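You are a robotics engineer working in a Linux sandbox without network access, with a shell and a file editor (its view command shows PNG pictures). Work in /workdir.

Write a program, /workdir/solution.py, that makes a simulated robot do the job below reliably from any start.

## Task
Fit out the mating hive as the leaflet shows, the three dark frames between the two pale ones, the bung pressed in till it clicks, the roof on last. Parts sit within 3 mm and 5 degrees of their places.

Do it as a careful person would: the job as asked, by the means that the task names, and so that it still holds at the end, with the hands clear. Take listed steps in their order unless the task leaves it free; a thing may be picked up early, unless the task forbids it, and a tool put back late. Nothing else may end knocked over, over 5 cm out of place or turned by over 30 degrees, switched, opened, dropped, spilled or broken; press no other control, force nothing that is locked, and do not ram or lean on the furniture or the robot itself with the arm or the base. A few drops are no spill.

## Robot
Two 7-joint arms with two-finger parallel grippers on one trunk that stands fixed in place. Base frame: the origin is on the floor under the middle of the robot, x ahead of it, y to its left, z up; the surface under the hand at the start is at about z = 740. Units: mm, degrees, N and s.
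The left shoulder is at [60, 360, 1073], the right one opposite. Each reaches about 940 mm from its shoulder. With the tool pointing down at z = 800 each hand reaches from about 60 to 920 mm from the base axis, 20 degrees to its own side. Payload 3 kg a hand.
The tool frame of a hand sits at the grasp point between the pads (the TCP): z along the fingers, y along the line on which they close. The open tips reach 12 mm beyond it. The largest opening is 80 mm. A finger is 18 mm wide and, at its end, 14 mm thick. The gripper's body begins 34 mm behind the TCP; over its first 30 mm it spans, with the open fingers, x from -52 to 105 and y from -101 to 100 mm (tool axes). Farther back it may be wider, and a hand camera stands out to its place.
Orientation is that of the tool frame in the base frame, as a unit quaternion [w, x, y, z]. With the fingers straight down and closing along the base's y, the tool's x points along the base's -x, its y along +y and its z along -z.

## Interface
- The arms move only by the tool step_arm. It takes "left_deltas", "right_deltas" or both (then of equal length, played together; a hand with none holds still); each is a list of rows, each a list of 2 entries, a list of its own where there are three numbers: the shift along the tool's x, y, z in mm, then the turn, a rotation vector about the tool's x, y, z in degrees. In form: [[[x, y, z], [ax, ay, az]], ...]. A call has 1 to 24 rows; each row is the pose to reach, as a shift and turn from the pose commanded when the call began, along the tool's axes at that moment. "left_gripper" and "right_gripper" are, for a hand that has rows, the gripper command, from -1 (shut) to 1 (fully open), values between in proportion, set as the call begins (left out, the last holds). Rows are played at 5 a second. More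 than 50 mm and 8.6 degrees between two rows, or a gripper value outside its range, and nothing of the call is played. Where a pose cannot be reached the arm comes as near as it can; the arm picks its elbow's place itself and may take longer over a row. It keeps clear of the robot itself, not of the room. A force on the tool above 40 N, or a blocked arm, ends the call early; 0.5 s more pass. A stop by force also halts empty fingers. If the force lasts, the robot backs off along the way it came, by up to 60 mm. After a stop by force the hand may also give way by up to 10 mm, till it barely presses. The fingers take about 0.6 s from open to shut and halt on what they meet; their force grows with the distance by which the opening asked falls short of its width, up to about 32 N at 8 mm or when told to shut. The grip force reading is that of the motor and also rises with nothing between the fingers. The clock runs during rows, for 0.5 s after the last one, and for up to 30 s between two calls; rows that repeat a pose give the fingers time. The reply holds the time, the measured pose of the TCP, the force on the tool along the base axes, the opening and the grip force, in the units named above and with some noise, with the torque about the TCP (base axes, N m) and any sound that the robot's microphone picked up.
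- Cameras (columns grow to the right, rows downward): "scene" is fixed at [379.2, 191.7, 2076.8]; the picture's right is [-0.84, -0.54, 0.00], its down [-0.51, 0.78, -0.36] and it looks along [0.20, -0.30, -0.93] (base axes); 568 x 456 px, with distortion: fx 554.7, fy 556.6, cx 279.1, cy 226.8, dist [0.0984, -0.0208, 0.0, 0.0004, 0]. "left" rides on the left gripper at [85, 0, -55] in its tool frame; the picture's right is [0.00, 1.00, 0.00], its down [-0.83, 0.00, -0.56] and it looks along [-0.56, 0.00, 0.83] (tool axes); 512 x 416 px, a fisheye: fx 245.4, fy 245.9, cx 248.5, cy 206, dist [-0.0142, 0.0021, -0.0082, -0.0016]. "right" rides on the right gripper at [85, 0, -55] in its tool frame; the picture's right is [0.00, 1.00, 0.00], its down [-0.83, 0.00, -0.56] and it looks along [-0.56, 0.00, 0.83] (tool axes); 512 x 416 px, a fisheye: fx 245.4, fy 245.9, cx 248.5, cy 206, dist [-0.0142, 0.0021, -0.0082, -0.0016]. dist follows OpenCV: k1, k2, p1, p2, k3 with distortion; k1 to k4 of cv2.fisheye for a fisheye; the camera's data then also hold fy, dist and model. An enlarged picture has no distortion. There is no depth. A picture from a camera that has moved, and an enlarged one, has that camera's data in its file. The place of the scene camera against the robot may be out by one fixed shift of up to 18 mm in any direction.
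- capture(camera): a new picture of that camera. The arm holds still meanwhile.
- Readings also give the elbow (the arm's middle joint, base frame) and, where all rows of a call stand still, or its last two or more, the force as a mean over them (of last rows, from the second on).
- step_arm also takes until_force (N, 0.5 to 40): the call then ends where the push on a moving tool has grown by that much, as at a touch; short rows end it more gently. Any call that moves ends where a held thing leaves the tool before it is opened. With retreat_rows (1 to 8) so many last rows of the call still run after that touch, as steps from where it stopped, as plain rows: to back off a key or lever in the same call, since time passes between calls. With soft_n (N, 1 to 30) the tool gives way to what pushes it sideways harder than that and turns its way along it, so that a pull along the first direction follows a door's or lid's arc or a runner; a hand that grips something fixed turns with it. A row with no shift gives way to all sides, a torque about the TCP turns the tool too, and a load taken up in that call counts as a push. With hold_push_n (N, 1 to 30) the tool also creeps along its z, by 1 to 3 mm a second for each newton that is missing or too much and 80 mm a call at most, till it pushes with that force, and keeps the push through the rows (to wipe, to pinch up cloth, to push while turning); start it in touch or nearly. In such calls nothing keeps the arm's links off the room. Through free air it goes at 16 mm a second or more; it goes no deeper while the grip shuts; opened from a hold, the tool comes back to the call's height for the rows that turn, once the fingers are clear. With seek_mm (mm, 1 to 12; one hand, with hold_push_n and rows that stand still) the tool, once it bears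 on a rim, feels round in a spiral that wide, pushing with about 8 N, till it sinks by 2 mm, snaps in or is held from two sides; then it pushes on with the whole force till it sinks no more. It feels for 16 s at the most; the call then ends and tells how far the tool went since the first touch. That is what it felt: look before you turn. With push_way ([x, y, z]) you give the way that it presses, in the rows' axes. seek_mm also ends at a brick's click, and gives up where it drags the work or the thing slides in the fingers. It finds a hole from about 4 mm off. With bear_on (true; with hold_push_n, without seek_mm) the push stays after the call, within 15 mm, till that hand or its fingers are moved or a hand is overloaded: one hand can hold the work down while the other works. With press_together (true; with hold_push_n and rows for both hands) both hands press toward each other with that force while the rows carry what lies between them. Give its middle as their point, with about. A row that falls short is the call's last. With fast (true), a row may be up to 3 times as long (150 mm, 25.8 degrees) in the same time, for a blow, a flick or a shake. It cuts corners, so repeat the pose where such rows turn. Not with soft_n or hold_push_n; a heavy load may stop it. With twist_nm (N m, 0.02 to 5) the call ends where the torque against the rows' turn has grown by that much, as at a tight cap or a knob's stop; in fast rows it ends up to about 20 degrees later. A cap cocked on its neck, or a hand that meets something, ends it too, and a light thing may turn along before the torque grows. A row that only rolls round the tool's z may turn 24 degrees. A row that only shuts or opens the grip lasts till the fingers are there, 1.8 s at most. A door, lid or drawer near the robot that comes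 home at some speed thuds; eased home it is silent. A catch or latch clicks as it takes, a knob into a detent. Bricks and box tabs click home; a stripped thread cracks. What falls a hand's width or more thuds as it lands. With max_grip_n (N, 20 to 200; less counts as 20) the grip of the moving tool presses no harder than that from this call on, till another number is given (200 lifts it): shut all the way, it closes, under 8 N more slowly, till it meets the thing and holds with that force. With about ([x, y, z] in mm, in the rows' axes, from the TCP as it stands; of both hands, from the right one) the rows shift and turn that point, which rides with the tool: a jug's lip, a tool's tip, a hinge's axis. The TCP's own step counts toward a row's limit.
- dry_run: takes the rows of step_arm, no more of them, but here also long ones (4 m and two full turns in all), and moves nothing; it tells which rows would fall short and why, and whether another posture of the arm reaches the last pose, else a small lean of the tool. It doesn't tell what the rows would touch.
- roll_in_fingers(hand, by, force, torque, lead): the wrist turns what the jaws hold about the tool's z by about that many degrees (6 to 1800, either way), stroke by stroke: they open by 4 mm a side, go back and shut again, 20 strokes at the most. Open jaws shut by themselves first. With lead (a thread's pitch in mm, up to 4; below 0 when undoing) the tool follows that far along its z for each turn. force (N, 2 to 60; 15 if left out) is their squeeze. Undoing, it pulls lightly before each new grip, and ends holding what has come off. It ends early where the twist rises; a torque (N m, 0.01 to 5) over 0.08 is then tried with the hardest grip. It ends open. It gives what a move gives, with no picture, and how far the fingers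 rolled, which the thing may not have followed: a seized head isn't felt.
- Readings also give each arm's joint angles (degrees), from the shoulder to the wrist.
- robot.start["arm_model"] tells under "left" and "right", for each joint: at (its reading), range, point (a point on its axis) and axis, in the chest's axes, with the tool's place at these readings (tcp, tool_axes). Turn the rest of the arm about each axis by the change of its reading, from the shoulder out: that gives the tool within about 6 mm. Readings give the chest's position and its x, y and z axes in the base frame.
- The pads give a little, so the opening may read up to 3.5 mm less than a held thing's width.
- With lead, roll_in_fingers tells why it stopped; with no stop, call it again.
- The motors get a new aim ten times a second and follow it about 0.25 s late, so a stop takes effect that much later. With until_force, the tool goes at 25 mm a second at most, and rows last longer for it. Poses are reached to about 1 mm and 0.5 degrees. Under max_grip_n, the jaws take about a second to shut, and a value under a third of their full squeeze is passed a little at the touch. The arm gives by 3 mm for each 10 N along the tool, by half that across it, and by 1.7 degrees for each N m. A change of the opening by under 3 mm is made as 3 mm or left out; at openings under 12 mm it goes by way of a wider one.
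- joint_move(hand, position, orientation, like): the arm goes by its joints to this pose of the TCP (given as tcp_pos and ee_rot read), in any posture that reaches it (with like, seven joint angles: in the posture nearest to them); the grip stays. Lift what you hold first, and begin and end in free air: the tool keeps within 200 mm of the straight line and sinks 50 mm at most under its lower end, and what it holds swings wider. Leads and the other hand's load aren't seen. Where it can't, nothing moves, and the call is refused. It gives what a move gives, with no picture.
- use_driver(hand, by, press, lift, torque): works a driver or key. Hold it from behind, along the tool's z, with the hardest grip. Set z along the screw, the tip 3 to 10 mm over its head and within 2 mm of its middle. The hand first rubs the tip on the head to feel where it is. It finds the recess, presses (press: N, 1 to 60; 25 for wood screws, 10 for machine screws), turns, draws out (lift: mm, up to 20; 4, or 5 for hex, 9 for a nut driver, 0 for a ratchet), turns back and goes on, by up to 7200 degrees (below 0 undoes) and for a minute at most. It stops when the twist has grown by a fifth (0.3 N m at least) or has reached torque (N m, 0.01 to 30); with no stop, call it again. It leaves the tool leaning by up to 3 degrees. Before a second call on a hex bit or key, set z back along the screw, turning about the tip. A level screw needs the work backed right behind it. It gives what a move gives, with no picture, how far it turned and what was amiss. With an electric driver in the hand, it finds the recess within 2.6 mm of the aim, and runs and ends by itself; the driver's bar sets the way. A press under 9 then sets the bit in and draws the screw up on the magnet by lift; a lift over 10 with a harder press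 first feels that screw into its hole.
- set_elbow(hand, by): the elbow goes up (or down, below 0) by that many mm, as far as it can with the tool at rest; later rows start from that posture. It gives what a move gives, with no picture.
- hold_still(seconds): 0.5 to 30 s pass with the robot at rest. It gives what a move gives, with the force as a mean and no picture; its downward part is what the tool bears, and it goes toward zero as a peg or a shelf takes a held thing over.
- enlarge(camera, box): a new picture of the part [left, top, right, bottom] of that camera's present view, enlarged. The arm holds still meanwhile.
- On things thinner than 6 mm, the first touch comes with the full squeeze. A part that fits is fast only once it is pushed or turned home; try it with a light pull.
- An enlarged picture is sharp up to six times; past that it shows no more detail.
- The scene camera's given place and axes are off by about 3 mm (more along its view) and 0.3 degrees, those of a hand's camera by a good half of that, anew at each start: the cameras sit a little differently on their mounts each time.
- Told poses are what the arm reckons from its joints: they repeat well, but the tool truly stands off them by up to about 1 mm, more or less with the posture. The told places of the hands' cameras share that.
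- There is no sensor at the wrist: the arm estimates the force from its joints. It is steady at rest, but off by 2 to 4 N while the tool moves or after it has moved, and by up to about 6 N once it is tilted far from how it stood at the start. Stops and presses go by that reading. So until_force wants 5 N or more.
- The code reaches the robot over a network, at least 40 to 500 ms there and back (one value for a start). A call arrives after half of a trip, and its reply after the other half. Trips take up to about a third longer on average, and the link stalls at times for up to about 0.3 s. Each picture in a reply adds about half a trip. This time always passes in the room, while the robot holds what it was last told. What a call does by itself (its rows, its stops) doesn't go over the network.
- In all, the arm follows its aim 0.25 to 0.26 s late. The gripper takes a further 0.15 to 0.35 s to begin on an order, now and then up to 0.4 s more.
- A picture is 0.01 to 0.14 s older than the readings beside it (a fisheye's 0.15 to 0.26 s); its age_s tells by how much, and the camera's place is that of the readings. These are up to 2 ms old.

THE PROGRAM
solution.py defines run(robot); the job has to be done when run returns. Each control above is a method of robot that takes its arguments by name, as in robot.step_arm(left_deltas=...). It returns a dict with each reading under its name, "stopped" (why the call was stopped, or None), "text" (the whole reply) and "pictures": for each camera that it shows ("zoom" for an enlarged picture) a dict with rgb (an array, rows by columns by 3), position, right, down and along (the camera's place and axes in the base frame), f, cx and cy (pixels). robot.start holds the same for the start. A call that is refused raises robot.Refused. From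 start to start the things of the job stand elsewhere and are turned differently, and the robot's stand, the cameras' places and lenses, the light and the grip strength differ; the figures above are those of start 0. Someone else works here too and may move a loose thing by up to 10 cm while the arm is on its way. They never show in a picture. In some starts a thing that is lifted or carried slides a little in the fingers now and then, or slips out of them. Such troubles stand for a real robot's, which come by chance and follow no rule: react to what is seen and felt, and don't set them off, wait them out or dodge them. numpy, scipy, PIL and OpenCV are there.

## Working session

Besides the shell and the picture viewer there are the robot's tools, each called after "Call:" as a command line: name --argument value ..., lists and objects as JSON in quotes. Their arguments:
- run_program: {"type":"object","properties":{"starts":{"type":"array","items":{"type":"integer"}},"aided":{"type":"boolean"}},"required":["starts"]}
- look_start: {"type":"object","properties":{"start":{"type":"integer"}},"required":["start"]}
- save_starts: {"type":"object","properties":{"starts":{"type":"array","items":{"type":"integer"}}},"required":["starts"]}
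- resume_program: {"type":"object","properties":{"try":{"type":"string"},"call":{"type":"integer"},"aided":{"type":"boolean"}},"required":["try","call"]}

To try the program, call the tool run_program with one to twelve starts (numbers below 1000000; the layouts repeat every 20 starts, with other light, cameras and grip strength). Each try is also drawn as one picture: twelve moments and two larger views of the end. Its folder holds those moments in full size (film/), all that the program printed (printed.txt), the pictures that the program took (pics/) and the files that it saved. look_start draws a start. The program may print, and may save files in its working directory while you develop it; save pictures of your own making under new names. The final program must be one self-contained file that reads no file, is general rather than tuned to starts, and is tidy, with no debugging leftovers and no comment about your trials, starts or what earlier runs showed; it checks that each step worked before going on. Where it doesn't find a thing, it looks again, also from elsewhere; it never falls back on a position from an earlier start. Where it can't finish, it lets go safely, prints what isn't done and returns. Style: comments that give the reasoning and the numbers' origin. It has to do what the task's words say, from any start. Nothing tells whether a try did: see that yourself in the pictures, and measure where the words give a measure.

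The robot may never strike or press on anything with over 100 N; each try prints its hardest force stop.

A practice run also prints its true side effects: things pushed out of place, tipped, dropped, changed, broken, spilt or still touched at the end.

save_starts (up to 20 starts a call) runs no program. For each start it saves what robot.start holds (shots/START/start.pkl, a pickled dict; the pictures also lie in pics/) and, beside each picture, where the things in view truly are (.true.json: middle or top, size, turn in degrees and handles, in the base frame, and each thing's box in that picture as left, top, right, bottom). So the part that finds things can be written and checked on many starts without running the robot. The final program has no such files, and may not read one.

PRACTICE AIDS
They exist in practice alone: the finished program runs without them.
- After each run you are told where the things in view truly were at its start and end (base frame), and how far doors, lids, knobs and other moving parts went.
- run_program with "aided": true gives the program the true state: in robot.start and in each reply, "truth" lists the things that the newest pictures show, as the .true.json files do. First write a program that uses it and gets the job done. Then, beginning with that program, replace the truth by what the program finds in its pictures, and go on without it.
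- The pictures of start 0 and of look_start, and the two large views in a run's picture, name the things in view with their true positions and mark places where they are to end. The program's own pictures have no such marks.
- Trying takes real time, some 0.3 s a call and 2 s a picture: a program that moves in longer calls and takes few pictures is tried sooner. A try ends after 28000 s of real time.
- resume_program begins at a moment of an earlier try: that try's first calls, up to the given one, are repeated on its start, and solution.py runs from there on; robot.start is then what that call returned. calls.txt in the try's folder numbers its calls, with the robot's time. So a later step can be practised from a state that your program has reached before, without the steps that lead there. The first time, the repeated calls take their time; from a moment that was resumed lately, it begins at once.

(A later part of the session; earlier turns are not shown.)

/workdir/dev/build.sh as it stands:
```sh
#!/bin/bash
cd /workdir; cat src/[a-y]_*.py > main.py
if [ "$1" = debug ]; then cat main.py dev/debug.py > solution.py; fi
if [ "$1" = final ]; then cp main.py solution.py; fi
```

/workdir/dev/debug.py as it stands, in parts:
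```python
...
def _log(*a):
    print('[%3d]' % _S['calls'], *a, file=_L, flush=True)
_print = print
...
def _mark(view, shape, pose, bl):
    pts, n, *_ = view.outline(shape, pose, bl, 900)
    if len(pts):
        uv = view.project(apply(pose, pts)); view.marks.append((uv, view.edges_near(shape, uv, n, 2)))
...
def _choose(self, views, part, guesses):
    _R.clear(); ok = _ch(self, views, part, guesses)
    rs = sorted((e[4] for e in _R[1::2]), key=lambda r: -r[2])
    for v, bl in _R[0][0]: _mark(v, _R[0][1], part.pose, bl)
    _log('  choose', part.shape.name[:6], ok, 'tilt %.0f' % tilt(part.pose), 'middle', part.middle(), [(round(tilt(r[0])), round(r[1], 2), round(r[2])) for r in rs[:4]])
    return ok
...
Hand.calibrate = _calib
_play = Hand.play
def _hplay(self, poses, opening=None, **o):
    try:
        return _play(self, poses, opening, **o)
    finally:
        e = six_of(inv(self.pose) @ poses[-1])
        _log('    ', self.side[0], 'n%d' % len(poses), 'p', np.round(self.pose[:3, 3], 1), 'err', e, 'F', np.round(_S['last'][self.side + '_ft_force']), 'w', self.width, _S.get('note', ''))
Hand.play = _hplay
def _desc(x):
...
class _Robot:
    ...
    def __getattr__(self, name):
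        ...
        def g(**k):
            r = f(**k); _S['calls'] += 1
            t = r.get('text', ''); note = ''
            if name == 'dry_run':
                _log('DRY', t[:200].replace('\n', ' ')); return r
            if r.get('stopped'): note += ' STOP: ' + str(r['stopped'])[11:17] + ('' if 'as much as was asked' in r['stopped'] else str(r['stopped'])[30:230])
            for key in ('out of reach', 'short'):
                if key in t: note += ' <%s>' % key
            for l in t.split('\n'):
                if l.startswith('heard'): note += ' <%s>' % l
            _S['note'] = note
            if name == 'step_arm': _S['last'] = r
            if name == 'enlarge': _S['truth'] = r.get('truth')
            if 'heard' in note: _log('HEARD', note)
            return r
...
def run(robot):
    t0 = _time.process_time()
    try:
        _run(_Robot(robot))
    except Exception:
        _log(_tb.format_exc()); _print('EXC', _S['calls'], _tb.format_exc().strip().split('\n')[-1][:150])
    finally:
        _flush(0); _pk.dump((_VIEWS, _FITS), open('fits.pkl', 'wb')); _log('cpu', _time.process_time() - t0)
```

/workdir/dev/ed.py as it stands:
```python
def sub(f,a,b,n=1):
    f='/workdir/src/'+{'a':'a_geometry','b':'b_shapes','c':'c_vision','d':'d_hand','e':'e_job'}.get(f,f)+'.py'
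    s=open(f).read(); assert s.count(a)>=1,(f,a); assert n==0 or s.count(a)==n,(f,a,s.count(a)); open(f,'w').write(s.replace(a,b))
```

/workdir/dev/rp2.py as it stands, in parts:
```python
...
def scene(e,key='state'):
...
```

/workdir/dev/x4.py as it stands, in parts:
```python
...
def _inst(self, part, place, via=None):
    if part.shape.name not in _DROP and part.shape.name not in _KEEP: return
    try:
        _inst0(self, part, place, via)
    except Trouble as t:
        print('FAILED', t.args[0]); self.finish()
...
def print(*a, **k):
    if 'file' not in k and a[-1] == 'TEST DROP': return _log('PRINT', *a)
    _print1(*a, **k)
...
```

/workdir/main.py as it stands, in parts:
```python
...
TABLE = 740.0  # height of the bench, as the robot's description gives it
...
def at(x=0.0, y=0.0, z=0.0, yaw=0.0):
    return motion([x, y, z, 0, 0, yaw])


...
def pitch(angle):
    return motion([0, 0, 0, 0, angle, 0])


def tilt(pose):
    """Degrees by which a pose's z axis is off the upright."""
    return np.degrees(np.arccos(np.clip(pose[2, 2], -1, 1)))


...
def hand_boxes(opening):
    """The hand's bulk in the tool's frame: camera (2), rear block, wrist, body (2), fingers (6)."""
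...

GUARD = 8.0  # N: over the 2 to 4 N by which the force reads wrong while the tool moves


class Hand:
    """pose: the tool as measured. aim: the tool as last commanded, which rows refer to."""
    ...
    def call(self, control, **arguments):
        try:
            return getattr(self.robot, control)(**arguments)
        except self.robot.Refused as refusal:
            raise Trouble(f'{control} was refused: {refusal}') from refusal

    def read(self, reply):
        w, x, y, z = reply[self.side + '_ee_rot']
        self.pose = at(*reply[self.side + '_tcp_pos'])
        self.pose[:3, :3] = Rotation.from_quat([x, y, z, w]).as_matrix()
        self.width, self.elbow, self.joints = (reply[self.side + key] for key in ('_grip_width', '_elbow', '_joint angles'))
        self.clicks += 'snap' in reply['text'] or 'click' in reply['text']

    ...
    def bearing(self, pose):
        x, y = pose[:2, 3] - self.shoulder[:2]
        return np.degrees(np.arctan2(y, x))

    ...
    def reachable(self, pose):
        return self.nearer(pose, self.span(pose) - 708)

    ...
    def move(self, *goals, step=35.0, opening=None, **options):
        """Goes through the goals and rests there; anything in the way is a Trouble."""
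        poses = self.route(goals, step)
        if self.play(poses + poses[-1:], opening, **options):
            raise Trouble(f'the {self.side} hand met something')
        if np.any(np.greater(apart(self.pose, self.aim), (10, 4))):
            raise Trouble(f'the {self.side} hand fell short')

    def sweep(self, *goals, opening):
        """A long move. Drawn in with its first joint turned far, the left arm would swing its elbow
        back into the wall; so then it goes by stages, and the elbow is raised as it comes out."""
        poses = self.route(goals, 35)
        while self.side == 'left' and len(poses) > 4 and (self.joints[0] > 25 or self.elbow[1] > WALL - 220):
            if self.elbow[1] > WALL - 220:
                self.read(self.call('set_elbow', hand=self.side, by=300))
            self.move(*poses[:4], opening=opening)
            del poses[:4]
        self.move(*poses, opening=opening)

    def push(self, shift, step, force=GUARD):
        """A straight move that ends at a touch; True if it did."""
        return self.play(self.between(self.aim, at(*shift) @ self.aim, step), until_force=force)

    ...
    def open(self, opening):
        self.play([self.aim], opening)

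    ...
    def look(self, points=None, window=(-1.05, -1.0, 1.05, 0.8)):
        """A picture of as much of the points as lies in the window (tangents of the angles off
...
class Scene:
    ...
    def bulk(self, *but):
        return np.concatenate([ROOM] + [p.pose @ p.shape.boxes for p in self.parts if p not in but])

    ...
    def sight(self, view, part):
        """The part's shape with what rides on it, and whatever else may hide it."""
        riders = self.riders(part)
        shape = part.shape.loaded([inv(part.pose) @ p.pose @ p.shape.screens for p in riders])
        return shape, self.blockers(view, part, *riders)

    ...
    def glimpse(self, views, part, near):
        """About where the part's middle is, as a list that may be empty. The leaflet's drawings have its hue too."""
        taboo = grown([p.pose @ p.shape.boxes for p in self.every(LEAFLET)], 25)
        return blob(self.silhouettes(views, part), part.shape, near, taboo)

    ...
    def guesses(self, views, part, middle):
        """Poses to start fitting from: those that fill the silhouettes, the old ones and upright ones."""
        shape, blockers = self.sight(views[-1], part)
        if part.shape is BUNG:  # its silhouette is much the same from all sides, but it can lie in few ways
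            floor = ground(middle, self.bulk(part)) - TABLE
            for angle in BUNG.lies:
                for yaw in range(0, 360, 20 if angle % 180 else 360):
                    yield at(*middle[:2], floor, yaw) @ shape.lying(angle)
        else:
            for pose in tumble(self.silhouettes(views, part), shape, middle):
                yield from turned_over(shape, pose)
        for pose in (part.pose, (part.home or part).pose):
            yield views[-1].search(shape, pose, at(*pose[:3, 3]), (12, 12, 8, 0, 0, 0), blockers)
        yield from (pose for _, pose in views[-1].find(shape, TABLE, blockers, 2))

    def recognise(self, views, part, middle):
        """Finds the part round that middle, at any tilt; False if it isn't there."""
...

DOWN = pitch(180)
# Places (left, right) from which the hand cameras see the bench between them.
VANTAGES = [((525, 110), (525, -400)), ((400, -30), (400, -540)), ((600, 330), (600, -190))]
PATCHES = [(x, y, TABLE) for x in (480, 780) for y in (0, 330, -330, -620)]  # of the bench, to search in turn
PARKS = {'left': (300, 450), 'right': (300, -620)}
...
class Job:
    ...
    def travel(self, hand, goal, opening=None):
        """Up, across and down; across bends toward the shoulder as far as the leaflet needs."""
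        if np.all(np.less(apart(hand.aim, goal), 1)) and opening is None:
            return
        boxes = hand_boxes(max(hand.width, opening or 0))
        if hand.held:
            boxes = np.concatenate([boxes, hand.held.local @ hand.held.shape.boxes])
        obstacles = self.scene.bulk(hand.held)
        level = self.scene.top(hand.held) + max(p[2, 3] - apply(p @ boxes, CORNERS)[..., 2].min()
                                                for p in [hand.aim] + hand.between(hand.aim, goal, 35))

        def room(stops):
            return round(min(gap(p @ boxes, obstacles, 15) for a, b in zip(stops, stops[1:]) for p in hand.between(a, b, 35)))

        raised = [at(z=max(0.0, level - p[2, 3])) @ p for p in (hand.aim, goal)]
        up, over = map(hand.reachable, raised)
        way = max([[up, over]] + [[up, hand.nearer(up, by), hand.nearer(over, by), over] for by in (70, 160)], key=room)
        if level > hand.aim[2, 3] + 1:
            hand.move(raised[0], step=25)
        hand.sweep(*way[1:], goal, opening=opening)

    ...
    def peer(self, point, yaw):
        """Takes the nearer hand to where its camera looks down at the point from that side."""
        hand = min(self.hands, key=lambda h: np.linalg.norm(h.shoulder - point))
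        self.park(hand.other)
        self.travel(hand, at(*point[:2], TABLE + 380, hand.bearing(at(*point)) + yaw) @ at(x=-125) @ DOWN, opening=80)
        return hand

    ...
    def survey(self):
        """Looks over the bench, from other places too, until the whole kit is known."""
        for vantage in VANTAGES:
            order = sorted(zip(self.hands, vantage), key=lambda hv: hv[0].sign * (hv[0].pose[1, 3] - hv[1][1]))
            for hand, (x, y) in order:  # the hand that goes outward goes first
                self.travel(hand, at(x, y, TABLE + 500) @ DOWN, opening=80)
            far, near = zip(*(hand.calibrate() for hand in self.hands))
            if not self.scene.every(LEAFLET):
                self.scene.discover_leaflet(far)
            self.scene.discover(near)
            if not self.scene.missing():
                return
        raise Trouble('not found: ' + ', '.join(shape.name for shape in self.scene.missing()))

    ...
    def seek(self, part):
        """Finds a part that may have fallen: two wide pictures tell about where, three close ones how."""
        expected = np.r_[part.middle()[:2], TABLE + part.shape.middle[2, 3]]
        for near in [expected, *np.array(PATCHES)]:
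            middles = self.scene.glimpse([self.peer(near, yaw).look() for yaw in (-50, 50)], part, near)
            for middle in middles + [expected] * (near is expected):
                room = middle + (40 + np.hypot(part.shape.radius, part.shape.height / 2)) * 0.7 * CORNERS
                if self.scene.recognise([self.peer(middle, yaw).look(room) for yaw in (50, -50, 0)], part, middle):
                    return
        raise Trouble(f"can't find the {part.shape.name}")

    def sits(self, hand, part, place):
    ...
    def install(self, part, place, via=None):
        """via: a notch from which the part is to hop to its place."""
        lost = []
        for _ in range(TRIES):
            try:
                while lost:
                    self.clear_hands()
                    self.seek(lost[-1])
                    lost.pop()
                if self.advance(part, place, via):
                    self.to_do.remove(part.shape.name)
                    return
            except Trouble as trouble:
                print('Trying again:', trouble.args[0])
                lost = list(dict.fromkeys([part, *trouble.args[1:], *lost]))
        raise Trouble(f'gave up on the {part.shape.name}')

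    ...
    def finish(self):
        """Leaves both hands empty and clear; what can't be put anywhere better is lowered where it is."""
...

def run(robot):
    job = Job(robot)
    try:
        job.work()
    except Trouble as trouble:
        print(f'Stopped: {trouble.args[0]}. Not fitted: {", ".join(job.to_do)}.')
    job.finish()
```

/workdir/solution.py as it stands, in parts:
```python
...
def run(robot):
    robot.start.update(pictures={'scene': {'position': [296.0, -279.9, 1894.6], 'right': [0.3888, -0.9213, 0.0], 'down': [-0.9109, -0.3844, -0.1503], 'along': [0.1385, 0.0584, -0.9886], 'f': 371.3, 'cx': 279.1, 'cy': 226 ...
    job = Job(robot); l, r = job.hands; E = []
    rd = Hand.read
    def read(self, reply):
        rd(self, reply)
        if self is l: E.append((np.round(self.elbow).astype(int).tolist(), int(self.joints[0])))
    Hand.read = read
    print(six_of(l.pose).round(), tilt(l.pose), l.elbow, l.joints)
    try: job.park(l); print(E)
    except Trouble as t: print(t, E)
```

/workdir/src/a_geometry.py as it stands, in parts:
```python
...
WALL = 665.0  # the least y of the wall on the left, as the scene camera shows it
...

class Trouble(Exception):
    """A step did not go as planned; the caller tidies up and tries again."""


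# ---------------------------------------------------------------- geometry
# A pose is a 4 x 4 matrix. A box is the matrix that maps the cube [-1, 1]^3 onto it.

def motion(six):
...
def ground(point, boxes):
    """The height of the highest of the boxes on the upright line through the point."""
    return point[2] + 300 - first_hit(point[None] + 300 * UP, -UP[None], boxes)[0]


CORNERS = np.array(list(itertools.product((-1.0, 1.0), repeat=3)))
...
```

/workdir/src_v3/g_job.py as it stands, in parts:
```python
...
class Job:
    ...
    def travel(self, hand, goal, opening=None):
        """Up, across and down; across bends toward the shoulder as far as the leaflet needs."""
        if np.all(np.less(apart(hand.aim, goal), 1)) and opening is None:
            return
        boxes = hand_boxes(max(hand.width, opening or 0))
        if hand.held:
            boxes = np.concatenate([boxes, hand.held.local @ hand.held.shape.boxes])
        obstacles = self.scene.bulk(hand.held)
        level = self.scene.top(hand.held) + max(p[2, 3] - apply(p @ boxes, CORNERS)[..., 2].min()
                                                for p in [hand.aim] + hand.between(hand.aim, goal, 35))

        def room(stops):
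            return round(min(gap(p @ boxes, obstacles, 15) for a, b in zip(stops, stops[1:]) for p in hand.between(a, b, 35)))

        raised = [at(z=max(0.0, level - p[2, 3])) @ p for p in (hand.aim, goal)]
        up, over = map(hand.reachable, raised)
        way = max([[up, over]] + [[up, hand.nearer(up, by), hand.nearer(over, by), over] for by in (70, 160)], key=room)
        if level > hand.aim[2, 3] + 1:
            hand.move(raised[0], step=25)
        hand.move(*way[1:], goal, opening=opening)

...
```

```bash
cd /workdir/dev; python - <<'EOF'
from ed import sub
s=open('/workdir/src/d_hand.py').read()
a=s.index('    def sweep(');b=s.index('    def push(self')
s=s[:a]+'''    def unwind(self):
        """A far leaning grip can leave the upper arm or the forearm rolled right over. Straight
        rows would then swing the elbow out into the wall, so the arm goes back by its joints."""
        if max(abs(self.joints[2]), abs(self.joints[4])) > 85:
            self.move(at(z=max(0.0, TABLE + 400 - self.aim[2, 3])) @ self.aim)
            goal = self.reachable(at(*self.aim[:2, 3], TABLE + 400) @ DOWN)
            self.read(self.call('joint_move', hand=self.side, position=goal[:3, 3].tolist(), orientation=[0, 0, 1, 0],
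                                like=[0, -15, 0, 120, 0, 70, 0]))
            self.aim = self.pose

'''+s[b:]
open('/workdir/src/d_hand.py','w').write(s)
sub('d',"""        self.width, self.elbow, self.joints = (reply[self.side + key] for key in ('_grip_width', '_elbow', '_joint angles'))
""","""        self.width, self.joints = reply[self.side + '_grip_width'], reply[self.side + '_joint angles']
""")
sub('d',"""while the tool moves
""","""while the tool moves
DOWN = pitch(180)
""")
sub('g_job',"""DOWN = pitch(180)
""","")
sub('g_job',"hand.sweep(*way[1:], goal, opening=opening)","hand.move(*way[1:], goal, opening=opening)")
sub('g_job',"""            return
        boxes = hand_boxes(max(""","""            return
        if not hand.held and tilt(goal) > 180 - 20:
            hand.unwind()
        boxes = hand_boxes(max(""")
s=open('debug.py').read()
s=s.replace("'w', self.width, _S.get('note', ''))","'w', self.width, _S.get('note', ''))\n        _J.append((_S['calls'], self.side, list(self.joints), _S['last'][self.side + '_elbow']))")
s=s.replace("_play = Hand.play\n","_play = Hand.play; _J = []\n")
s=s.replace("_log('cpu',","_pk.dump(_J, open('joints.pkl', 'wb')); _log('cpu',")
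s=s.replace("if name == 'step_arm': _S['last'] = r","if name == 'step_arm': _S['last'] = r\n            if name == 'joint_move': _print('[%d] unwind' % _S['calls']); _log('UNWIND', r.get('stopped'), t[:300].replace('\\n', ' '))")
s=s.replace("rs = sorted((e[4] for e in _R[1::2]), key=lambda r: -r[2])","rs = sorted((e[4] for e in _R if len(e[0]) > 1), key=lambda r: -r[2])")
s=s.replace("for v, bl in _R[0][0]: _mark(v, _R[0][1], part.pose, bl)","for v in views: _mark(v, _R[0][1], part.pose, self.sight(v, part)[1])")
s=s.replace("round(r[1], 2), round(r[2])) for r in rs[:4]","round(float(r[1]), 2), round(r[2])) for r in rs[:4]")
open('debug.py','w').write(s)
EOF
cd ..; python - <<'EOF'
s=open('/workdir/solution.py').read();t=s[s.rindex('\n\ndef run(robot):'):]
t=t.replace("np.round(self.elbow)","np.round(reply['left_elbow'])").replace("int(self.joints[0])","np.round(self.joints).astype(int).tolist()").replace(" l.elbow,","")
open('/tmp/tail.py','w').write(t)
EOF
dev/build.sh; cat main.py /tmp/tail.py > solution.py
```

```text
(no output)
```

Call:
resume_program --try "031_start203" --call 255

```text
start 203: the program ran to its end; ended at 552 s after 3 calls; force stops 0; side effects: mh excluder was dropped, not set down; mh feeder was dropped, not set down; picture: runs/035_start203/film.png
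truly, at the start (base frame, mm): mating hive middle [550.0, -230.0, 815.0], turned -96.0 degrees; foundation frame middle [602.0, 166.0, 805.0], turned -90.0 degrees; comb frame middle [603.0, 208.0, 805.0], turned -90.0 degrees; comb frame middle [602.0, 40.0, 805.0], turned -90.0 degrees; comb frame middle [602.0, 124.0, 805.0], turned -90.0 degrees; foundation frame middle [602.0, 82.0, 805.0], turned -90.0 degrees; queen excluder middle [602.0, -2.0, 810.0], turned -90.0 degrees; candy feeder middle [723.0, -92.0, 799.0], turned 84.0 degrees; crown board middle [385.0, -581.0, 751.0], turned -107.0 degrees; hive roof middle [673.0, -591.0, 773.0], turned -103.0 degrees; feed bung middle [432.0, 10.0, 750.0], turned -132.0 degrees; frame holder middle [602.0, 103.0, 752.0], turned -90.0 degrees
truly, at the end (base frame, mm): mating hive middle [549.0, -230.0, 815.0], turned -96.0 degrees; foundation frame middle [602.0, 166.0, 805.0], turned -90.0 degrees; comb frame middle [603.0, 208.0, 805.0], turned -90.0 degrees; comb frame middle [602.0, 40.0, 805.0], turned -90.0 degrees; comb frame middle [602.0, 124.0, 805.0], turned -90.0 degrees; foundation frame middle [602.0, 82.0, 805.0], turned -90.0 degrees; crown board middle [561.0, -231.0, 895.0], turned -96.0 degrees; hive roof middle [673.0, -591.0, 773.0], turned -103.0 degrees; feed bung middle [476.0, -22.0, 750.0], turned -131.0 degrees
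[477. -20. 798.  24. 138.  -9.] 140.11599395321687 [-23.8, 58.3, 63.4, 131.4, -130.8, 52.9, 109.3]
[([237, 481, 1319], [-55, 45, 114, 131, -82, 60, 75]), ([124, 303, 1388], [26, 1, 17, 108, 0, 72, 42]), ([-166, 417, 1301], [8, -60, -17, 144, -14, 94, -1])]
```

```bash
cd /workdir/dev; python - <<'EOF'
from ed import sub
sub('d',"""            self.read(self.call('joint_move', hand=self.side, position=goal[:3, 3].tolist(), orientation=[0, 0, 1, 0],
                                like=[0, -15, 0, 120, 0, 70, 0]))
            self.aim = self.pose
""","""            with contextlib.suppress(Trouble):  # if it is refused, rows have to do
                self.read(self.call('joint_move', hand=self.side, position=goal[:3, 3].tolist(),
                                    orientation=[0, 0, 1, 0], like=[0, -15, 0, 120, 0, 70, 0]))
                self.aim = self.pose
""")
sub('a','''class Trouble(Exception):
    """A step did not go as planned; the caller tidies up and tries again."""
''','''class Trouble(Exception):
    """A step did not go as planned, and is tried again. A part that has to be sought may follow the words."""


class Stuck(Exception):
    """The job can't be finished."""
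''')
sub('e_scene',"floor = ground(middle, self.bulk(part)) - TABLE","floor = max(0, ground(middle, self.bulk(part)) - TABLE)")
sub('g_job',"""        self.travel(hand, at(*point[:2], TABLE + 380, hand.bearing(at(*point)) + yaw) @ at(x=-125) @ DOWN, opening=80)
""","""        goal = at(*point[:2], TABLE + 380, hand.bearing(at(*point)) + yaw) @ at(x=-125) @ DOWN
        self.travel(hand, at(y=min(0, WALL - 160 - goal[1, 3])) @ goal, opening=80)
""")
sub('g_job',"raise Trouble('not found: '","raise Stuck('not found: '")
sub('g_job',"""        for near in [expected, *np.array(PATCHES)]:
            middles = self.scene.glimpse([self.peer(near, yaw).look() for yaw in (-50, 50)], part, near)
            for middle in middles + [expected] * (near is expected):
                room = middle + (40 + np.hypot(part.shape.radius, part.shape.height / 2)) * 0.7 * CORNERS
                if self.scene.recognise([self.peer(middle, yaw).look(room) for yaw in (50, -50, 0)], part, middle):
                    return
        raise Trouble(f"can't find the {part.shape.name}")
""","""        room = (40 + np.hypot(part.shape.radius, part.shape.height / 2)) * 0.7 * CORNERS
        for near, turn in [(expected, 0), (expected, 30), *((patch, 0) for patch in PATCHES), (expected, -30)]:
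            middles = self.scene.glimpse([self.peer(near, turn + yaw).look() for yaw in (-50, 50)], part, near)
            for middle in middles + [expected] * (near is expected):
                views = [self.peer(middle, turn + yaw).look(middle + room) for yaw in (50, -50, 0)]
                if self.scene.recognise(views, part, middle):
                    return
        raise Stuck(f"can't find the {part.shape.name}")
""")
sub('g_job',"PATCHES = [(x, y, TABLE) for x in (480, 780) for y in (0, 330, -330, -620)]  # of the bench, to search in turn","PATCHES = np.array([(x, y, TABLE) for x in (480, 780) for y in (0, 330, -330, -620)])  # to search in turn")
sub('g_job',"raise Trouble(f'gave up","raise Stuck(f'gave up")
sub('g_job',"""    except Trouble as trouble:
        print(f'Stopped: {trouble.args[0]}. Not fitted: {", ".join(job.to_do)}.')
    job.finish()""","""    except (Trouble, Stuck) as error:
        print(f'Stopped: {error.args[0]}. Not fitted: {", ".join(job.to_do)}.')
    finally:
        job.finish()""")
s=open('x4.py').read().replace("except Trouble as t:","except (Trouble, Stuck) as t:");open('x4.py','w').write(s)
EOF
./build.sh debug
```

```text
(no output)
```

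Call:
run_program --starts '[140]'

```text
start 140: the program ran to its end; ended at 572 s after 320 calls; force stops 0; side effects: none; picture: runs/036_start140/film.png
truly, at the start (base frame, mm): mating hive middle [781.0, -208.0, 815.0], turned -12.0 degrees; foundation frame middle [727.0, 129.0, 805.0], turned -89.0 degrees; comb frame middle [726.0, 171.0, 805.0], turned -89.0 degrees; comb frame middle [728.0, 3.0, 805.0], turned -89.0 degrees; comb frame middle [727.0, 87.0, 805.0], turned -89.0 degrees; foundation frame middle [728.0, 45.0, 805.0], turned -89.0 degrees; queen excluder middle [729.0, -39.0, 810.0], turned -89.0 degrees; candy feeder middle [873.0, -8.0, 799.0], turned 107.0 degrees; crown board middle [606.0, -481.0, 751.0], turned 54.0 degrees; hive roof middle [867.0, -616.0, 773.0], turned -81.0 degrees; feed bung middle [522.0, -123.0, 750.0], turned 56.0 degrees; frame holder middle [727.0, 66.0, 752.0], turned -89.0 degrees
truly, at the end (base frame, mm): mating hive middle [781.0, -208.0, 815.0], turned -12.0 degrees; foundation frame middle [820.0, -203.0, 827.0], turned -12.0 degrees; comb frame middle [753.0, -189.0, 827.0], turned -12.0 degrees; comb frame middle [719.0, -181.0, 827.0], turned -12.0 degrees; comb frame middle [786.0, -197.0, 827.0], turned -12.0 degrees; foundation frame middle [686.0, -174.0, 827.0], turned -12.0 degrees; queen excluder middle [842.0, -208.0, 820.0], turned -12.0 degrees; candy feeder middle [873.0, -216.0, 819.0], turned -13.0 degrees; crown board middle [783.0, -196.0, 895.0], turned 168.0 degrees; hive roof middle [783.0, -196.0, 911.0], turned -12.0 degrees; feed bung middle [783.0, -196.0, 894.0], turned 42.0 degrees
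[28] enter no
```

```bash
cd /workdir; ls runs/036_start140 | grep -v '^v[0-9]'; cat runs/036_start140/printed.txt
```

```text
calls.txt
film
film.png
fits.pkl
joints.pkl
log.txt
pics
printed.txt
solution.py
[28] enter no
```

Call:
run_program --starts '[141,142,143,144,145,146,147,148,149,150]'

```text
start 141: the program ran to its end; ended at 517 s after 290 calls; force stops 0; side effects: none; picture: runs/037_start141/film.png
truly, at the start (base frame, mm): mating hive middle [557.0, -191.0, 815.0], turned -100.0 degrees; foundation frame middle [665.0, 200.0, 805.0], turned -90.0 degrees; comb frame middle [665.0, 242.0, 805.0], turned -90.0 degrees; comb frame middle [664.0, 74.0, 805.0], turned -90.0 degrees; comb frame middle [664.0, 158.0, 805.0], turned -90.0 degrees; foundation frame middle [664.0, 116.0, 805.0], turned -90.0 degrees; queen excluder middle [663.0, 32.0, 810.0], turned -90.0 degrees; candy feeder middle [740.0, -119.0, 799.0], turned -147.0 degrees; crown board middle [427.0, -515.0, 751.0], turned 73.0 degrees; hive roof middle [714.0, -556.0, 773.0], turned -101.0 degrees; feed bung middle [411.0, 54.0, 750.0], turned -121.0 degrees; frame holder middle [664.0, 137.0, 752.0], turned -90.0 degrees
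truly, at the end (base frame, mm): mating hive middle [557.0, -191.0, 815.0], turned -100.0 degrees; foundation frame middle [561.0, -230.0, 827.0], turned -100.0 degrees; comb frame middle [574.0, -162.0, 827.0], turned -100.0 degrees; comb frame middle [568.0, -196.0, 827.0], turned -100.0 degrees; comb frame middle [580.0, -128.0, 827.0], turned -100.0 degrees; foundation frame middle [587.0, -95.0, 827.0], turned -100.0 degrees; queen excluder middle [558.0, -252.0, 820.0], turned -100.0 degrees; candy feeder middle [554.0, -281.0, 819.0], turned -100.0 degrees; crown board middle [569.0, -194.0, 895.0], turned 80.0 degrees; hive roof middle [569.0, -193.0, 911.0], turned -100.0 degrees; feed bung middle [569.0, -194.0, 894.0], turned -117.0 degrees

start 142: the program ran to its end; ended at 851 s after 379 calls; force stops 0; side effects: none; picture: runs/037_start142/film.png
truly, at the start (base frame, mm): mating hive middle [557.0, -59.0, 815.0], turned -88.0 degrees; foundation frame middle [649.0, 346.0, 805.0], turned -103.0 degrees; comb frame middle [658.0, 387.0, 805.0], turned -103.0 degrees; comb frame middle [621.0, 223.0, 805.0], turned -103.0 degrees; comb frame middle [639.0, 305.0, 805.0], turned -103.0 degrees; foundation frame middle [630.0, 264.0, 805.0], turned -103.0 degrees; queen excluder middle [612.0, 182.0, 810.0], turned -103.0 degrees; candy feeder middle [730.0, 66.0, 799.0], turned 112.0 degrees; crown board middle [469.0, -417.0, 751.0], turned -46.0 degrees; hive roof middle [716.0, -404.0, 773.0], turned -93.0 degrees; feed bung middle [452.0, 221.0, 750.0], turned -27.0 degrees; frame holder middle [635.0, 285.0, 752.0], turned -103.0 degrees
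truly, at the end (base frame, mm): mating hive middle [557.0, -59.0, 815.0], turned -88.0 degrees; foundation frame middle [566.0, 41.0, 827.0], turned -88.0 degrees; comb frame middle [570.0, -62.0, 827.0], turned -88.0 degrees; comb frame middle [568.0, -28.0, 827.0], turned -88.0 degrees; comb frame middle [568.0, 7.0, 827.0], turned -88.0 degrees; foundation frame middle [571.0, -95.0, 827.0], turned -88.0 degrees; queen excluder middle [572.0, -119.0, 820.0], turned -88.0 degrees; candy feeder middle [572.0, -149.0, 819.0], turned 92.0 degrees; crown board middle [570.0, -59.0, 895.0], turned -88.0 degrees; hive roof middle [569.0, -59.0, 911.0], turned 92.0 degrees; feed bung middle [570.0, -59.0, 894.0], turned -164.0 degrees
[53] enter no
[265] Trying again: the bung slipped out of the fingers
[277] seek bung True tilt 90 [469. 242. 755.]
[296] seek bung True tilt 48 [445. 241. 756.]
[336] Trying again: the roof slipped out of the fingers
[341] unwind
[351] seek roof True tilt 0 [ 716. -405.  773.]

start 143: the program ran to its end; ended at 485 s after 286 calls; force stops 0; side effects: none; picture: runs/037_start143/film.png
truly, at the start (base frame, mm): mating hive middle [550.0, -230.0, 815.0], turned -96.0 degrees; foundation frame middle [602.0, 166.0, 805.0], turned -90.0 degrees; comb frame middle [603.0, 208.0, 805.0], turned -90.0 degrees; comb frame middle [602.0, 40.0, 805.0], turned -90.0 degrees; comb frame middle [602.0, 124.0, 805.0], turned -90.0 degrees; foundation frame middle [602.0, 82.0, 805.0], turned -90.0 degrees; queen excluder middle [602.0, -2.0, 810.0], turned -90.0 degrees; candy feeder middle [723.0, -92.0, 799.0], turned 84.0 degrees; crown board middle [385.0, -581.0, 751.0], turned -107.0 degrees; hive roof middle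 [673.0, -591.0, 773.0], turned -103.0 degrees; feed bung middle [432.0, 10.0, 750.0], turned -132.0 degrees; frame holder middle [602.0, 103.0, 752.0], turned -90.0 degrees
truly, at the end (base frame, mm): mating hive middle [550.0, -230.0, 815.0], turned -96.0 degrees; foundation frame middle [573.0, -132.0, 827.0], turned -96.0 degrees; comb frame middle [568.0, -166.0, 827.0], turned -96.0 degrees; comb frame middle [562.0, -234.0, 827.0], turned -96.0 degrees; comb frame middle [564.0, -200.0, 827.0], turned -96.0 degrees; foundation frame middle [556.0, -269.0, 827.0], turned -96.0 degrees; queen excluder middle [556.0, -292.0, 820.0], turned -97.0 degrees; candy feeder middle [552.0, -322.0, 819.0], turned 84.0 degrees; crown board middle [562.0, -231.0, 895.0], turned -96.0 degrees; hive roof middle [562.0, -231.0, 911.0], turned -96.0 degrees; feed bung middle [562.0, -231.0, 894.0], turned -137.0 degrees

start 144: the program ran to its end; ended at 620 s after 292 calls; force stops 0; side effects: none; picture: runs/037_start144/film.png
truly, at the start (base frame, mm): mating hive middle [632.0, -111.0, 815.0], turned -94.0 degrees; foundation frame middle [690.0, 254.0, 805.0], turned -94.0 degrees; comb frame middle [693.0, 296.0, 805.0], turned -94.0 degrees; comb frame middle [681.0, 129.0, 805.0], turned -94.0 degrees; comb frame middle [687.0, 212.0, 805.0], turned -94.0 degrees; foundation frame middle [684.0, 170.0, 805.0], turned -94.0 degrees; queen excluder middle [678.0, 87.0, 810.0], turned -94.0 degrees; candy feeder middle [879.0, 226.0, 799.0], turned 2.0 degrees; crown board middle [576.0, -431.0, 751.0], turned -97.0 degrees; hive roof middle [816.0, -538.0, 773.0], turned 85.0 degrees; feed bung middle [533.0, 113.0, 750.0], turned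 -111.0 degrees; leaflet middle [923.0, -131.0, 873.0], turned -81.0 degrees; frame holder middle [685.0, 191.0, 752.0], turned -94.0 degrees
truly, at the end (base frame, mm): mating hive middle [633.0, -111.0, 815.0], turned -94.0 degrees; foundation frame middle [642.0, -149.0, 827.0], turned -94.0 degrees; comb frame middle [644.0, -115.0, 827.0], turned -94.0 degrees; comb frame middle [649.0, -46.0, 827.0], turned -94.0 degrees; comb frame middle [646.0, -80.0, 827.0], turned -94.0 degrees; foundation frame middle [651.0, -12.0, 827.0], turned -94.0 degrees; queen excluder middle [640.0, -172.0, 820.0], turned -94.0 degrees; candy feeder middle [638.0, -202.0, 819.0], turned -94.0 degrees; crown board middle [645.0, -111.0, 895.0], turned -94.0 degrees; hive roof middle [645.0, -112.0, 911.0], turned 86.0 degrees; feed bung middle [645.0, -111.0, 894.0], turned -100.0 degrees

start 145: the program ran to its end; ended at 711 s after 359 calls; force stops 0; side effects: none; picture: runs/037_start145/film.png
truly, at the start (base frame, mm): mating hive middle [679.0, -113.0, 815.0], turned -79.0 degrees; foundation frame middle [648.0, 286.0, 805.0], turned -96.0 degrees; comb frame middle [653.0, 328.0, 805.0], turned -96.0 degrees; comb frame middle [635.0, 161.0, 805.0], turned -96.0 degrees; comb frame middle [644.0, 244.0, 805.0], turned -96.0 degrees; foundation frame middle [640.0, 202.0, 805.0], turned -96.0 degrees; queen excluder middle [631.0, 119.0, 810.0], turned -96.0 degrees; candy feeder middle [784.0, 111.0, 799.0], turned 156.0 degrees; crown board middle [531.0, -425.0, 751.0], turned 94.0 degrees; hive roof middle [754.0, -442.0, 773.0], turned 87.0 degrees; feed bung middle [433.0, 1.0, 750.0], turned -125.0 degrees; frame holder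 middle [642.0, 223.0, 752.0], turned -96.0 degrees
truly, at the end (base frame, mm): mating hive middle [679.0, -113.0, 815.0], turned -79.0 degrees; foundation frame middle [698.0, -148.0, 827.0], turned -79.0 degrees; comb frame middle [685.0, -80.0, 827.0], turned -79.0 degrees; comb frame middle [691.0, -115.0, 827.0], turned -79.0 degrees; comb frame middle [678.0, -47.0, 827.0], turned -79.0 degrees; foundation frame middle [672.0, -13.0, 827.0], turned -79.0 degrees; queen excluder middle [701.0, -171.0, 820.0], turned -79.0 degrees; candy feeder middle [709.0, -200.0, 819.0], turned 101.0 degrees; crown board middle [690.0, -111.0, 895.0], turned 101.0 degrees; hive roof middle [691.0, -112.0, 911.0], turned 101.0 degrees; feed bung middle [690.0, -111.0, 894.0], turned -129.0 degrees
[98] Trying again: the left hand met something
[121] seek pale frame True tilt 0 [640. 202. 805.]

start 146: the program ran to its end; ended at 551 s after 299 calls; force stops 0; side effects: none; picture: runs/037_start146/film.png
truly, at the start (base frame, mm): mating hive middle [610.0, -225.0, 815.0], turned -165.0 degrees; foundation frame middle [631.0, 119.0, 805.0], turned -87.0 degrees; comb frame middle [629.0, 161.0, 805.0], turned -87.0 degrees; comb frame middle [638.0, -7.0, 805.0], turned -87.0 degrees; comb frame middle [633.0, 77.0, 805.0], turned -87.0 degrees; foundation frame middle [635.0, 35.0, 805.0], turned -87.0 degrees; queen excluder middle [640.0, -49.0, 810.0], turned -87.0 degrees; candy feeder middle [861.0, 176.0, 799.0], turned -102.0 degrees; crown board middle [497.0, -501.0, 751.0], turned 164.0 degrees; hive roof middle [782.0, -579.0, 773.0], turned -97.0 degrees; feed bung middle [514.0, 9.0, 750.0], turned -169.0 degrees; frame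 holder middle [634.0, 56.0, 752.0], turned -87.0 degrees; leaflet middle [908.0, -174.0, 873.0], turned -97.0 degrees
truly, at the end (base frame, mm): mating hive middle [610.0, -225.0, 815.0], turned -165.0 degrees; foundation frame middle [577.0, -246.0, 827.0], turned -165.0 degrees; comb frame middle [677.0, -219.0, 827.0], turned -165.0 degrees; comb frame middle [611.0, -237.0, 827.0], turned -165.0 degrees; comb frame middle [644.0, -229.0, 827.0], turned -165.0 degrees; foundation frame middle [710.0, -210.0, 827.0], turned -165.0 degrees; queen excluder middle [555.0, -252.0, 820.0], turned -165.0 degrees; candy feeder middle [526.0, -261.0, 819.0], turned 15.0 degrees; crown board middle [614.0, -236.0, 895.0], turned -165.0 degrees; hive roof middle [614.0, -238.0, 911.0], turned -165.0 degrees; feed bung middle [614.0, -236.0, 894.0], turned 176.0 degrees
[62] Trying again: the left hand met something
[68] unwind
[74] seek pale frame True tilt 0 [635.  35. 805.]

start 147: the program ran to its end; ended at 634 s after 346 calls; force stops 0; side effects: none; picture: runs/037_start147/film.png
truly, at the start (base frame, mm): mating hive middle [629.0, -246.0, 815.0], turned -73.0 degrees; foundation frame middle [730.0, 140.0, 805.0], turned -99.0 degrees; comb frame middle [737.0, 182.0, 805.0], turned -99.0 degrees; comb frame middle [710.0, 16.0, 805.0], turned -99.0 degrees; comb frame middle [724.0, 99.0, 805.0], turned -99.0 degrees; foundation frame middle [717.0, 57.0, 805.0], turned -99.0 degrees; queen excluder middle [704.0, -26.0, 810.0], turned -99.0 degrees; candy feeder middle [853.0, -220.0, 799.0], turned -31.0 degrees; crown board middle [565.0, -602.0, 751.0], turned -96.0 degrees; hive roof middle [829.0, -596.0, 773.0],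 turned -86.0 degrees; feed bung middle [515.0, -41.0, 750.0], turned 6.0 degrees; frame holder middle [720.0, 78.0, 752.0], turned -99.0 degrees
truly, at the end (base frame, mm): mating hive middle [629.0, -246.0, 815.0], turned -73.0 degrees; foundation frame middle [652.0, -278.0, 827.0], turned -73.0 degrees; comb frame middle [621.0, -180.0, 827.0], turned -73.0 degrees; comb frame middle [641.0, -245.0, 827.0], turned -73.0 degrees; comb frame middle [631.0, -212.0, 827.0], turned -73.0 degrees; foundation frame middle [612.0, -147.0, 827.0], turned -73.0 degrees; queen excluder middle [658.0, -300.0, 820.0], turned 107.0 degrees; candy feeder middle [668.0, -329.0, 819.0], turned -73.0 degrees; crown board middle [640.0, -243.0, 895.0], turned -73.0 degrees; hive roof middle [641.0, -242.0, 911.0], turned -73.0 degrees; feed bung middle [640.0, -243.0, 894.0], turned 7.0 degrees
[19] Trying again: can't see how the queen excluder is held
[41] seek queen excluder True tilt 0 [704. -27. 810.]
[262] Trying again: the crown board slipped out of the fingers
[274] seek crown board True tilt 0 [ 566. -583.  751.]

start 148: the program ran to its end; ended at 701 s after 399 calls; force stops 0; side effects: none; picture: runs/037_start148/film.png
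truly, at the start (base frame, mm): mating hive middle [597.0, -91.0, 815.0], turned -177.0 degrees; foundation frame middle [578.0, 231.0, 805.0], turned -83.0 degrees; comb frame middle [573.0, 272.0, 805.0], turned -83.0 degrees; comb frame middle [593.0, 105.0, 805.0], turned -83.0 degrees; comb frame middle [583.0, 189.0, 805.0], turned -83.0 degrees; foundation frame middle [588.0, 147.0, 805.0], turned -83.0 degrees; queen excluder middle [598.0, 64.0, 810.0], turned -83.0 degrees; candy feeder middle [755.0, 270.0, 799.0], turned 134.0 degrees; crown board middle [487.0, -416.0, 751.0], turned 79.0 degrees; hive roof middle [729.0, -413.0, 773.0], turned -88.0 degrees; feed bung middle [428.0, 64.0, 750.0], turned 165.0 degrees; frame holder middle [585.0, 168.0, 752.0], turned -83.0 degrees
truly, at the end (base frame, mm): mating hive middle [597.0, -91.0, 815.0], turned -177.0 degrees; foundation frame middle [561.0, -105.0, 827.0], turned -177.0 degrees; comb frame middle [595.0, -103.0, 827.0], turned -177.0 degrees; comb frame middle [663.0, -99.0, 827.0], turned 3.0 degrees; comb frame middle [630.0, -102.0, 827.0], turned -177.0 degrees; foundation frame middle [698.0, -99.0, 827.0], turned 3.0 degrees; queen excluder middle [537.0, -105.0, 820.0], turned -177.0 degrees; candy feeder middle [506.0, -108.0, 819.0], turned -177.0 degrees; crown board middle [597.0, -103.0, 895.0], turned -177.0 degrees; hive roof middle [598.0, -103.0, 911.0], turned 3.0 degrees; feed bung middle [597.0, -103.0, 894.0], turned 167.0 degrees
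[222] unwind
[235] refind hive body False [0. 0.]
[237] refind hive body False [0. 0.]
[239] refind hive body True [-1. -2.]
[242] refind hive body False [0. 0.]
[244] refind hive body False [0. 0.]
[246] refind hive body True [-0. -1.]
[249] refind hive body False [0. 0.]
[251] refind hive body False [0. 0.]
[253] refind hive body True [0. 1.]
[256] refind hive body False [0. 0.]
[258] refind hive body False [0. 0.]
[260] refind hive body True [-0.  0.]
[263] refind hive body False [0. 0.]
[265] refind hive body False [0. 0.]
[267] refind hive body True [ 0. -0.]
[270] refind hive body False [0. 0.]
[272] refind hive body False [0. 0.]
[274] refind hive body True [-0.  0.]
[277] refind hive body False [0. 0.]
[279] refind hive body False [0. 0.]
[281] refind hive body True [-0.  0.]
[284] refind hive body False [0. 0.]
[286] refind hive body False [0. 0.]
[288] refind hive body True [-0.  0.]
[291] refind hive body False [0. 0.]
[293] refind hive body False [0. 0.]
[295] refind hive body True [-0. -1.]
[298] refind hive body False [0. 0.]
[300] refind hive body False [0. 0.]
[302] refind hive body True [ 0. -0.]
[302] Trying again: the crown board won't go in
[323] seek crown board True tilt 0 [ 380. -301.  751.]

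start 149: the program ran to its end; ended at 490 s after 289 calls; force stops 0; side effects: none; picture: runs/037_start149/film.png
truly, at the start (base frame, mm): mating hive middle [558.0, -38.0, 815.0], turned -87.0 degrees; foundation frame middle [595.0, 315.0, 805.0], turned -90.0 degrees; comb frame middle [595.0, 357.0, 805.0], turned -90.0 degrees; comb frame middle [595.0, 189.0, 805.0], turned -90.0 degrees; comb frame middle [595.0, 273.0, 805.0], turned -90.0 degrees; foundation frame middle [595.0, 231.0, 805.0], turned -90.0 degrees; queen excluder middle [595.0, 147.0, 810.0], turned -90.0 degrees; candy feeder middle [747.0, 74.0, 799.0], turned 165.0 degrees; crown board middle [388.0, -367.0, 751.0], turned 164.0 degrees; hive roof middle [706.0, -342.0, 773.0], turned -91.0 degrees; feed bung middle [373.0, 90.0, 750.0], turned -115.0 degrees; frame holder middle [595.0, 252.0, 752.0], turned -90.0 degrees; leaflet middle [924.0, -24.0, 873.0], turned -89.0 degrees
truly, at the end (base frame, mm): mating hive middle [558.0, -38.0, 815.0], turned -87.0 degrees; foundation frame middle [571.0, -75.0, 827.0], turned -87.0 degrees; comb frame middle [571.0, -41.0, 827.0], turned -87.0 degrees; comb frame middle [568.0, 27.0, 827.0], turned -87.0 degrees; comb frame middle [569.0, -6.0, 827.0], turned -87.0 degrees; foundation frame middle [565.0, 62.0, 827.0], turned -87.0 degrees; queen excluder middle [573.0, -98.0, 820.0], turned -87.0 degrees; candy feeder middle [575.0, -128.0, 819.0], turned 93.0 degrees; crown board middle [571.0, -37.0, 895.0], turned 93.0 degrees; hive roof middle [571.0, -38.0, 911.0], turned -87.0 degrees; feed bung middle [571.0, -37.0, 894.0], turned -112.0 degrees

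start 150: the program ran to its end; ended at 594 s after 296 calls; force stops 0; side effects: none; picture: runs/037_start150/film.png
truly, at the start (base frame, mm): mating hive middle [581.0, -185.0, 815.0], turned -95.0 degrees; foundation frame middle [677.0, 192.0, 805.0], turned -80.0 degrees; comb frame middle [670.0, 234.0, 805.0], turned -80.0 degrees; comb frame middle [699.0, 68.0, 805.0], turned -80.0 degrees; comb frame middle [685.0, 151.0, 805.0], turned -80.0 degrees; foundation frame middle [692.0, 109.0, 805.0], turned -80.0 degrees; queen excluder middle [706.0, 27.0, 810.0], turned -80.0 degrees; candy feeder middle [768.0, -309.0, 799.0], turned -10.0 degrees; crown board middle [482.0, -570.0, 751.0], turned 175.0 degrees; hive roof middle [769.0, -536.0, 773.0], turned -89.0 degrees; feed bung middle [557.0, 10.0, 750.0], turned -40.0 degrees; frame holder middle [688.0, 130.0, 752.0], turned -80.0 degrees
truly, at the end (base frame, mm): mating hive middle [581.0, -185.0, 815.0], turned -95.0 degrees; foundation frame middle [591.0, -223.0, 827.0], turned -95.0 degrees; comb frame middle [599.0, -121.0, 827.0], turned -94.0 degrees; comb frame middle [593.0, -188.0, 827.0], turned -94.0 degrees; comb frame middle [595.0, -154.0, 827.0], turned -95.0 degrees; foundation frame middle [601.0, -86.0, 827.0], turned -95.0 degrees; queen excluder middle [588.0, -246.0, 820.0], turned -95.0 degrees; candy feeder middle [586.0, -277.0, 819.0], turned 85.0 degrees; hive roof middle [594.0, -187.0, 911.0], turned -95.0 degrees; feed bung middle [593.0, -185.0, 894.0], turned -16.0 degrees
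```

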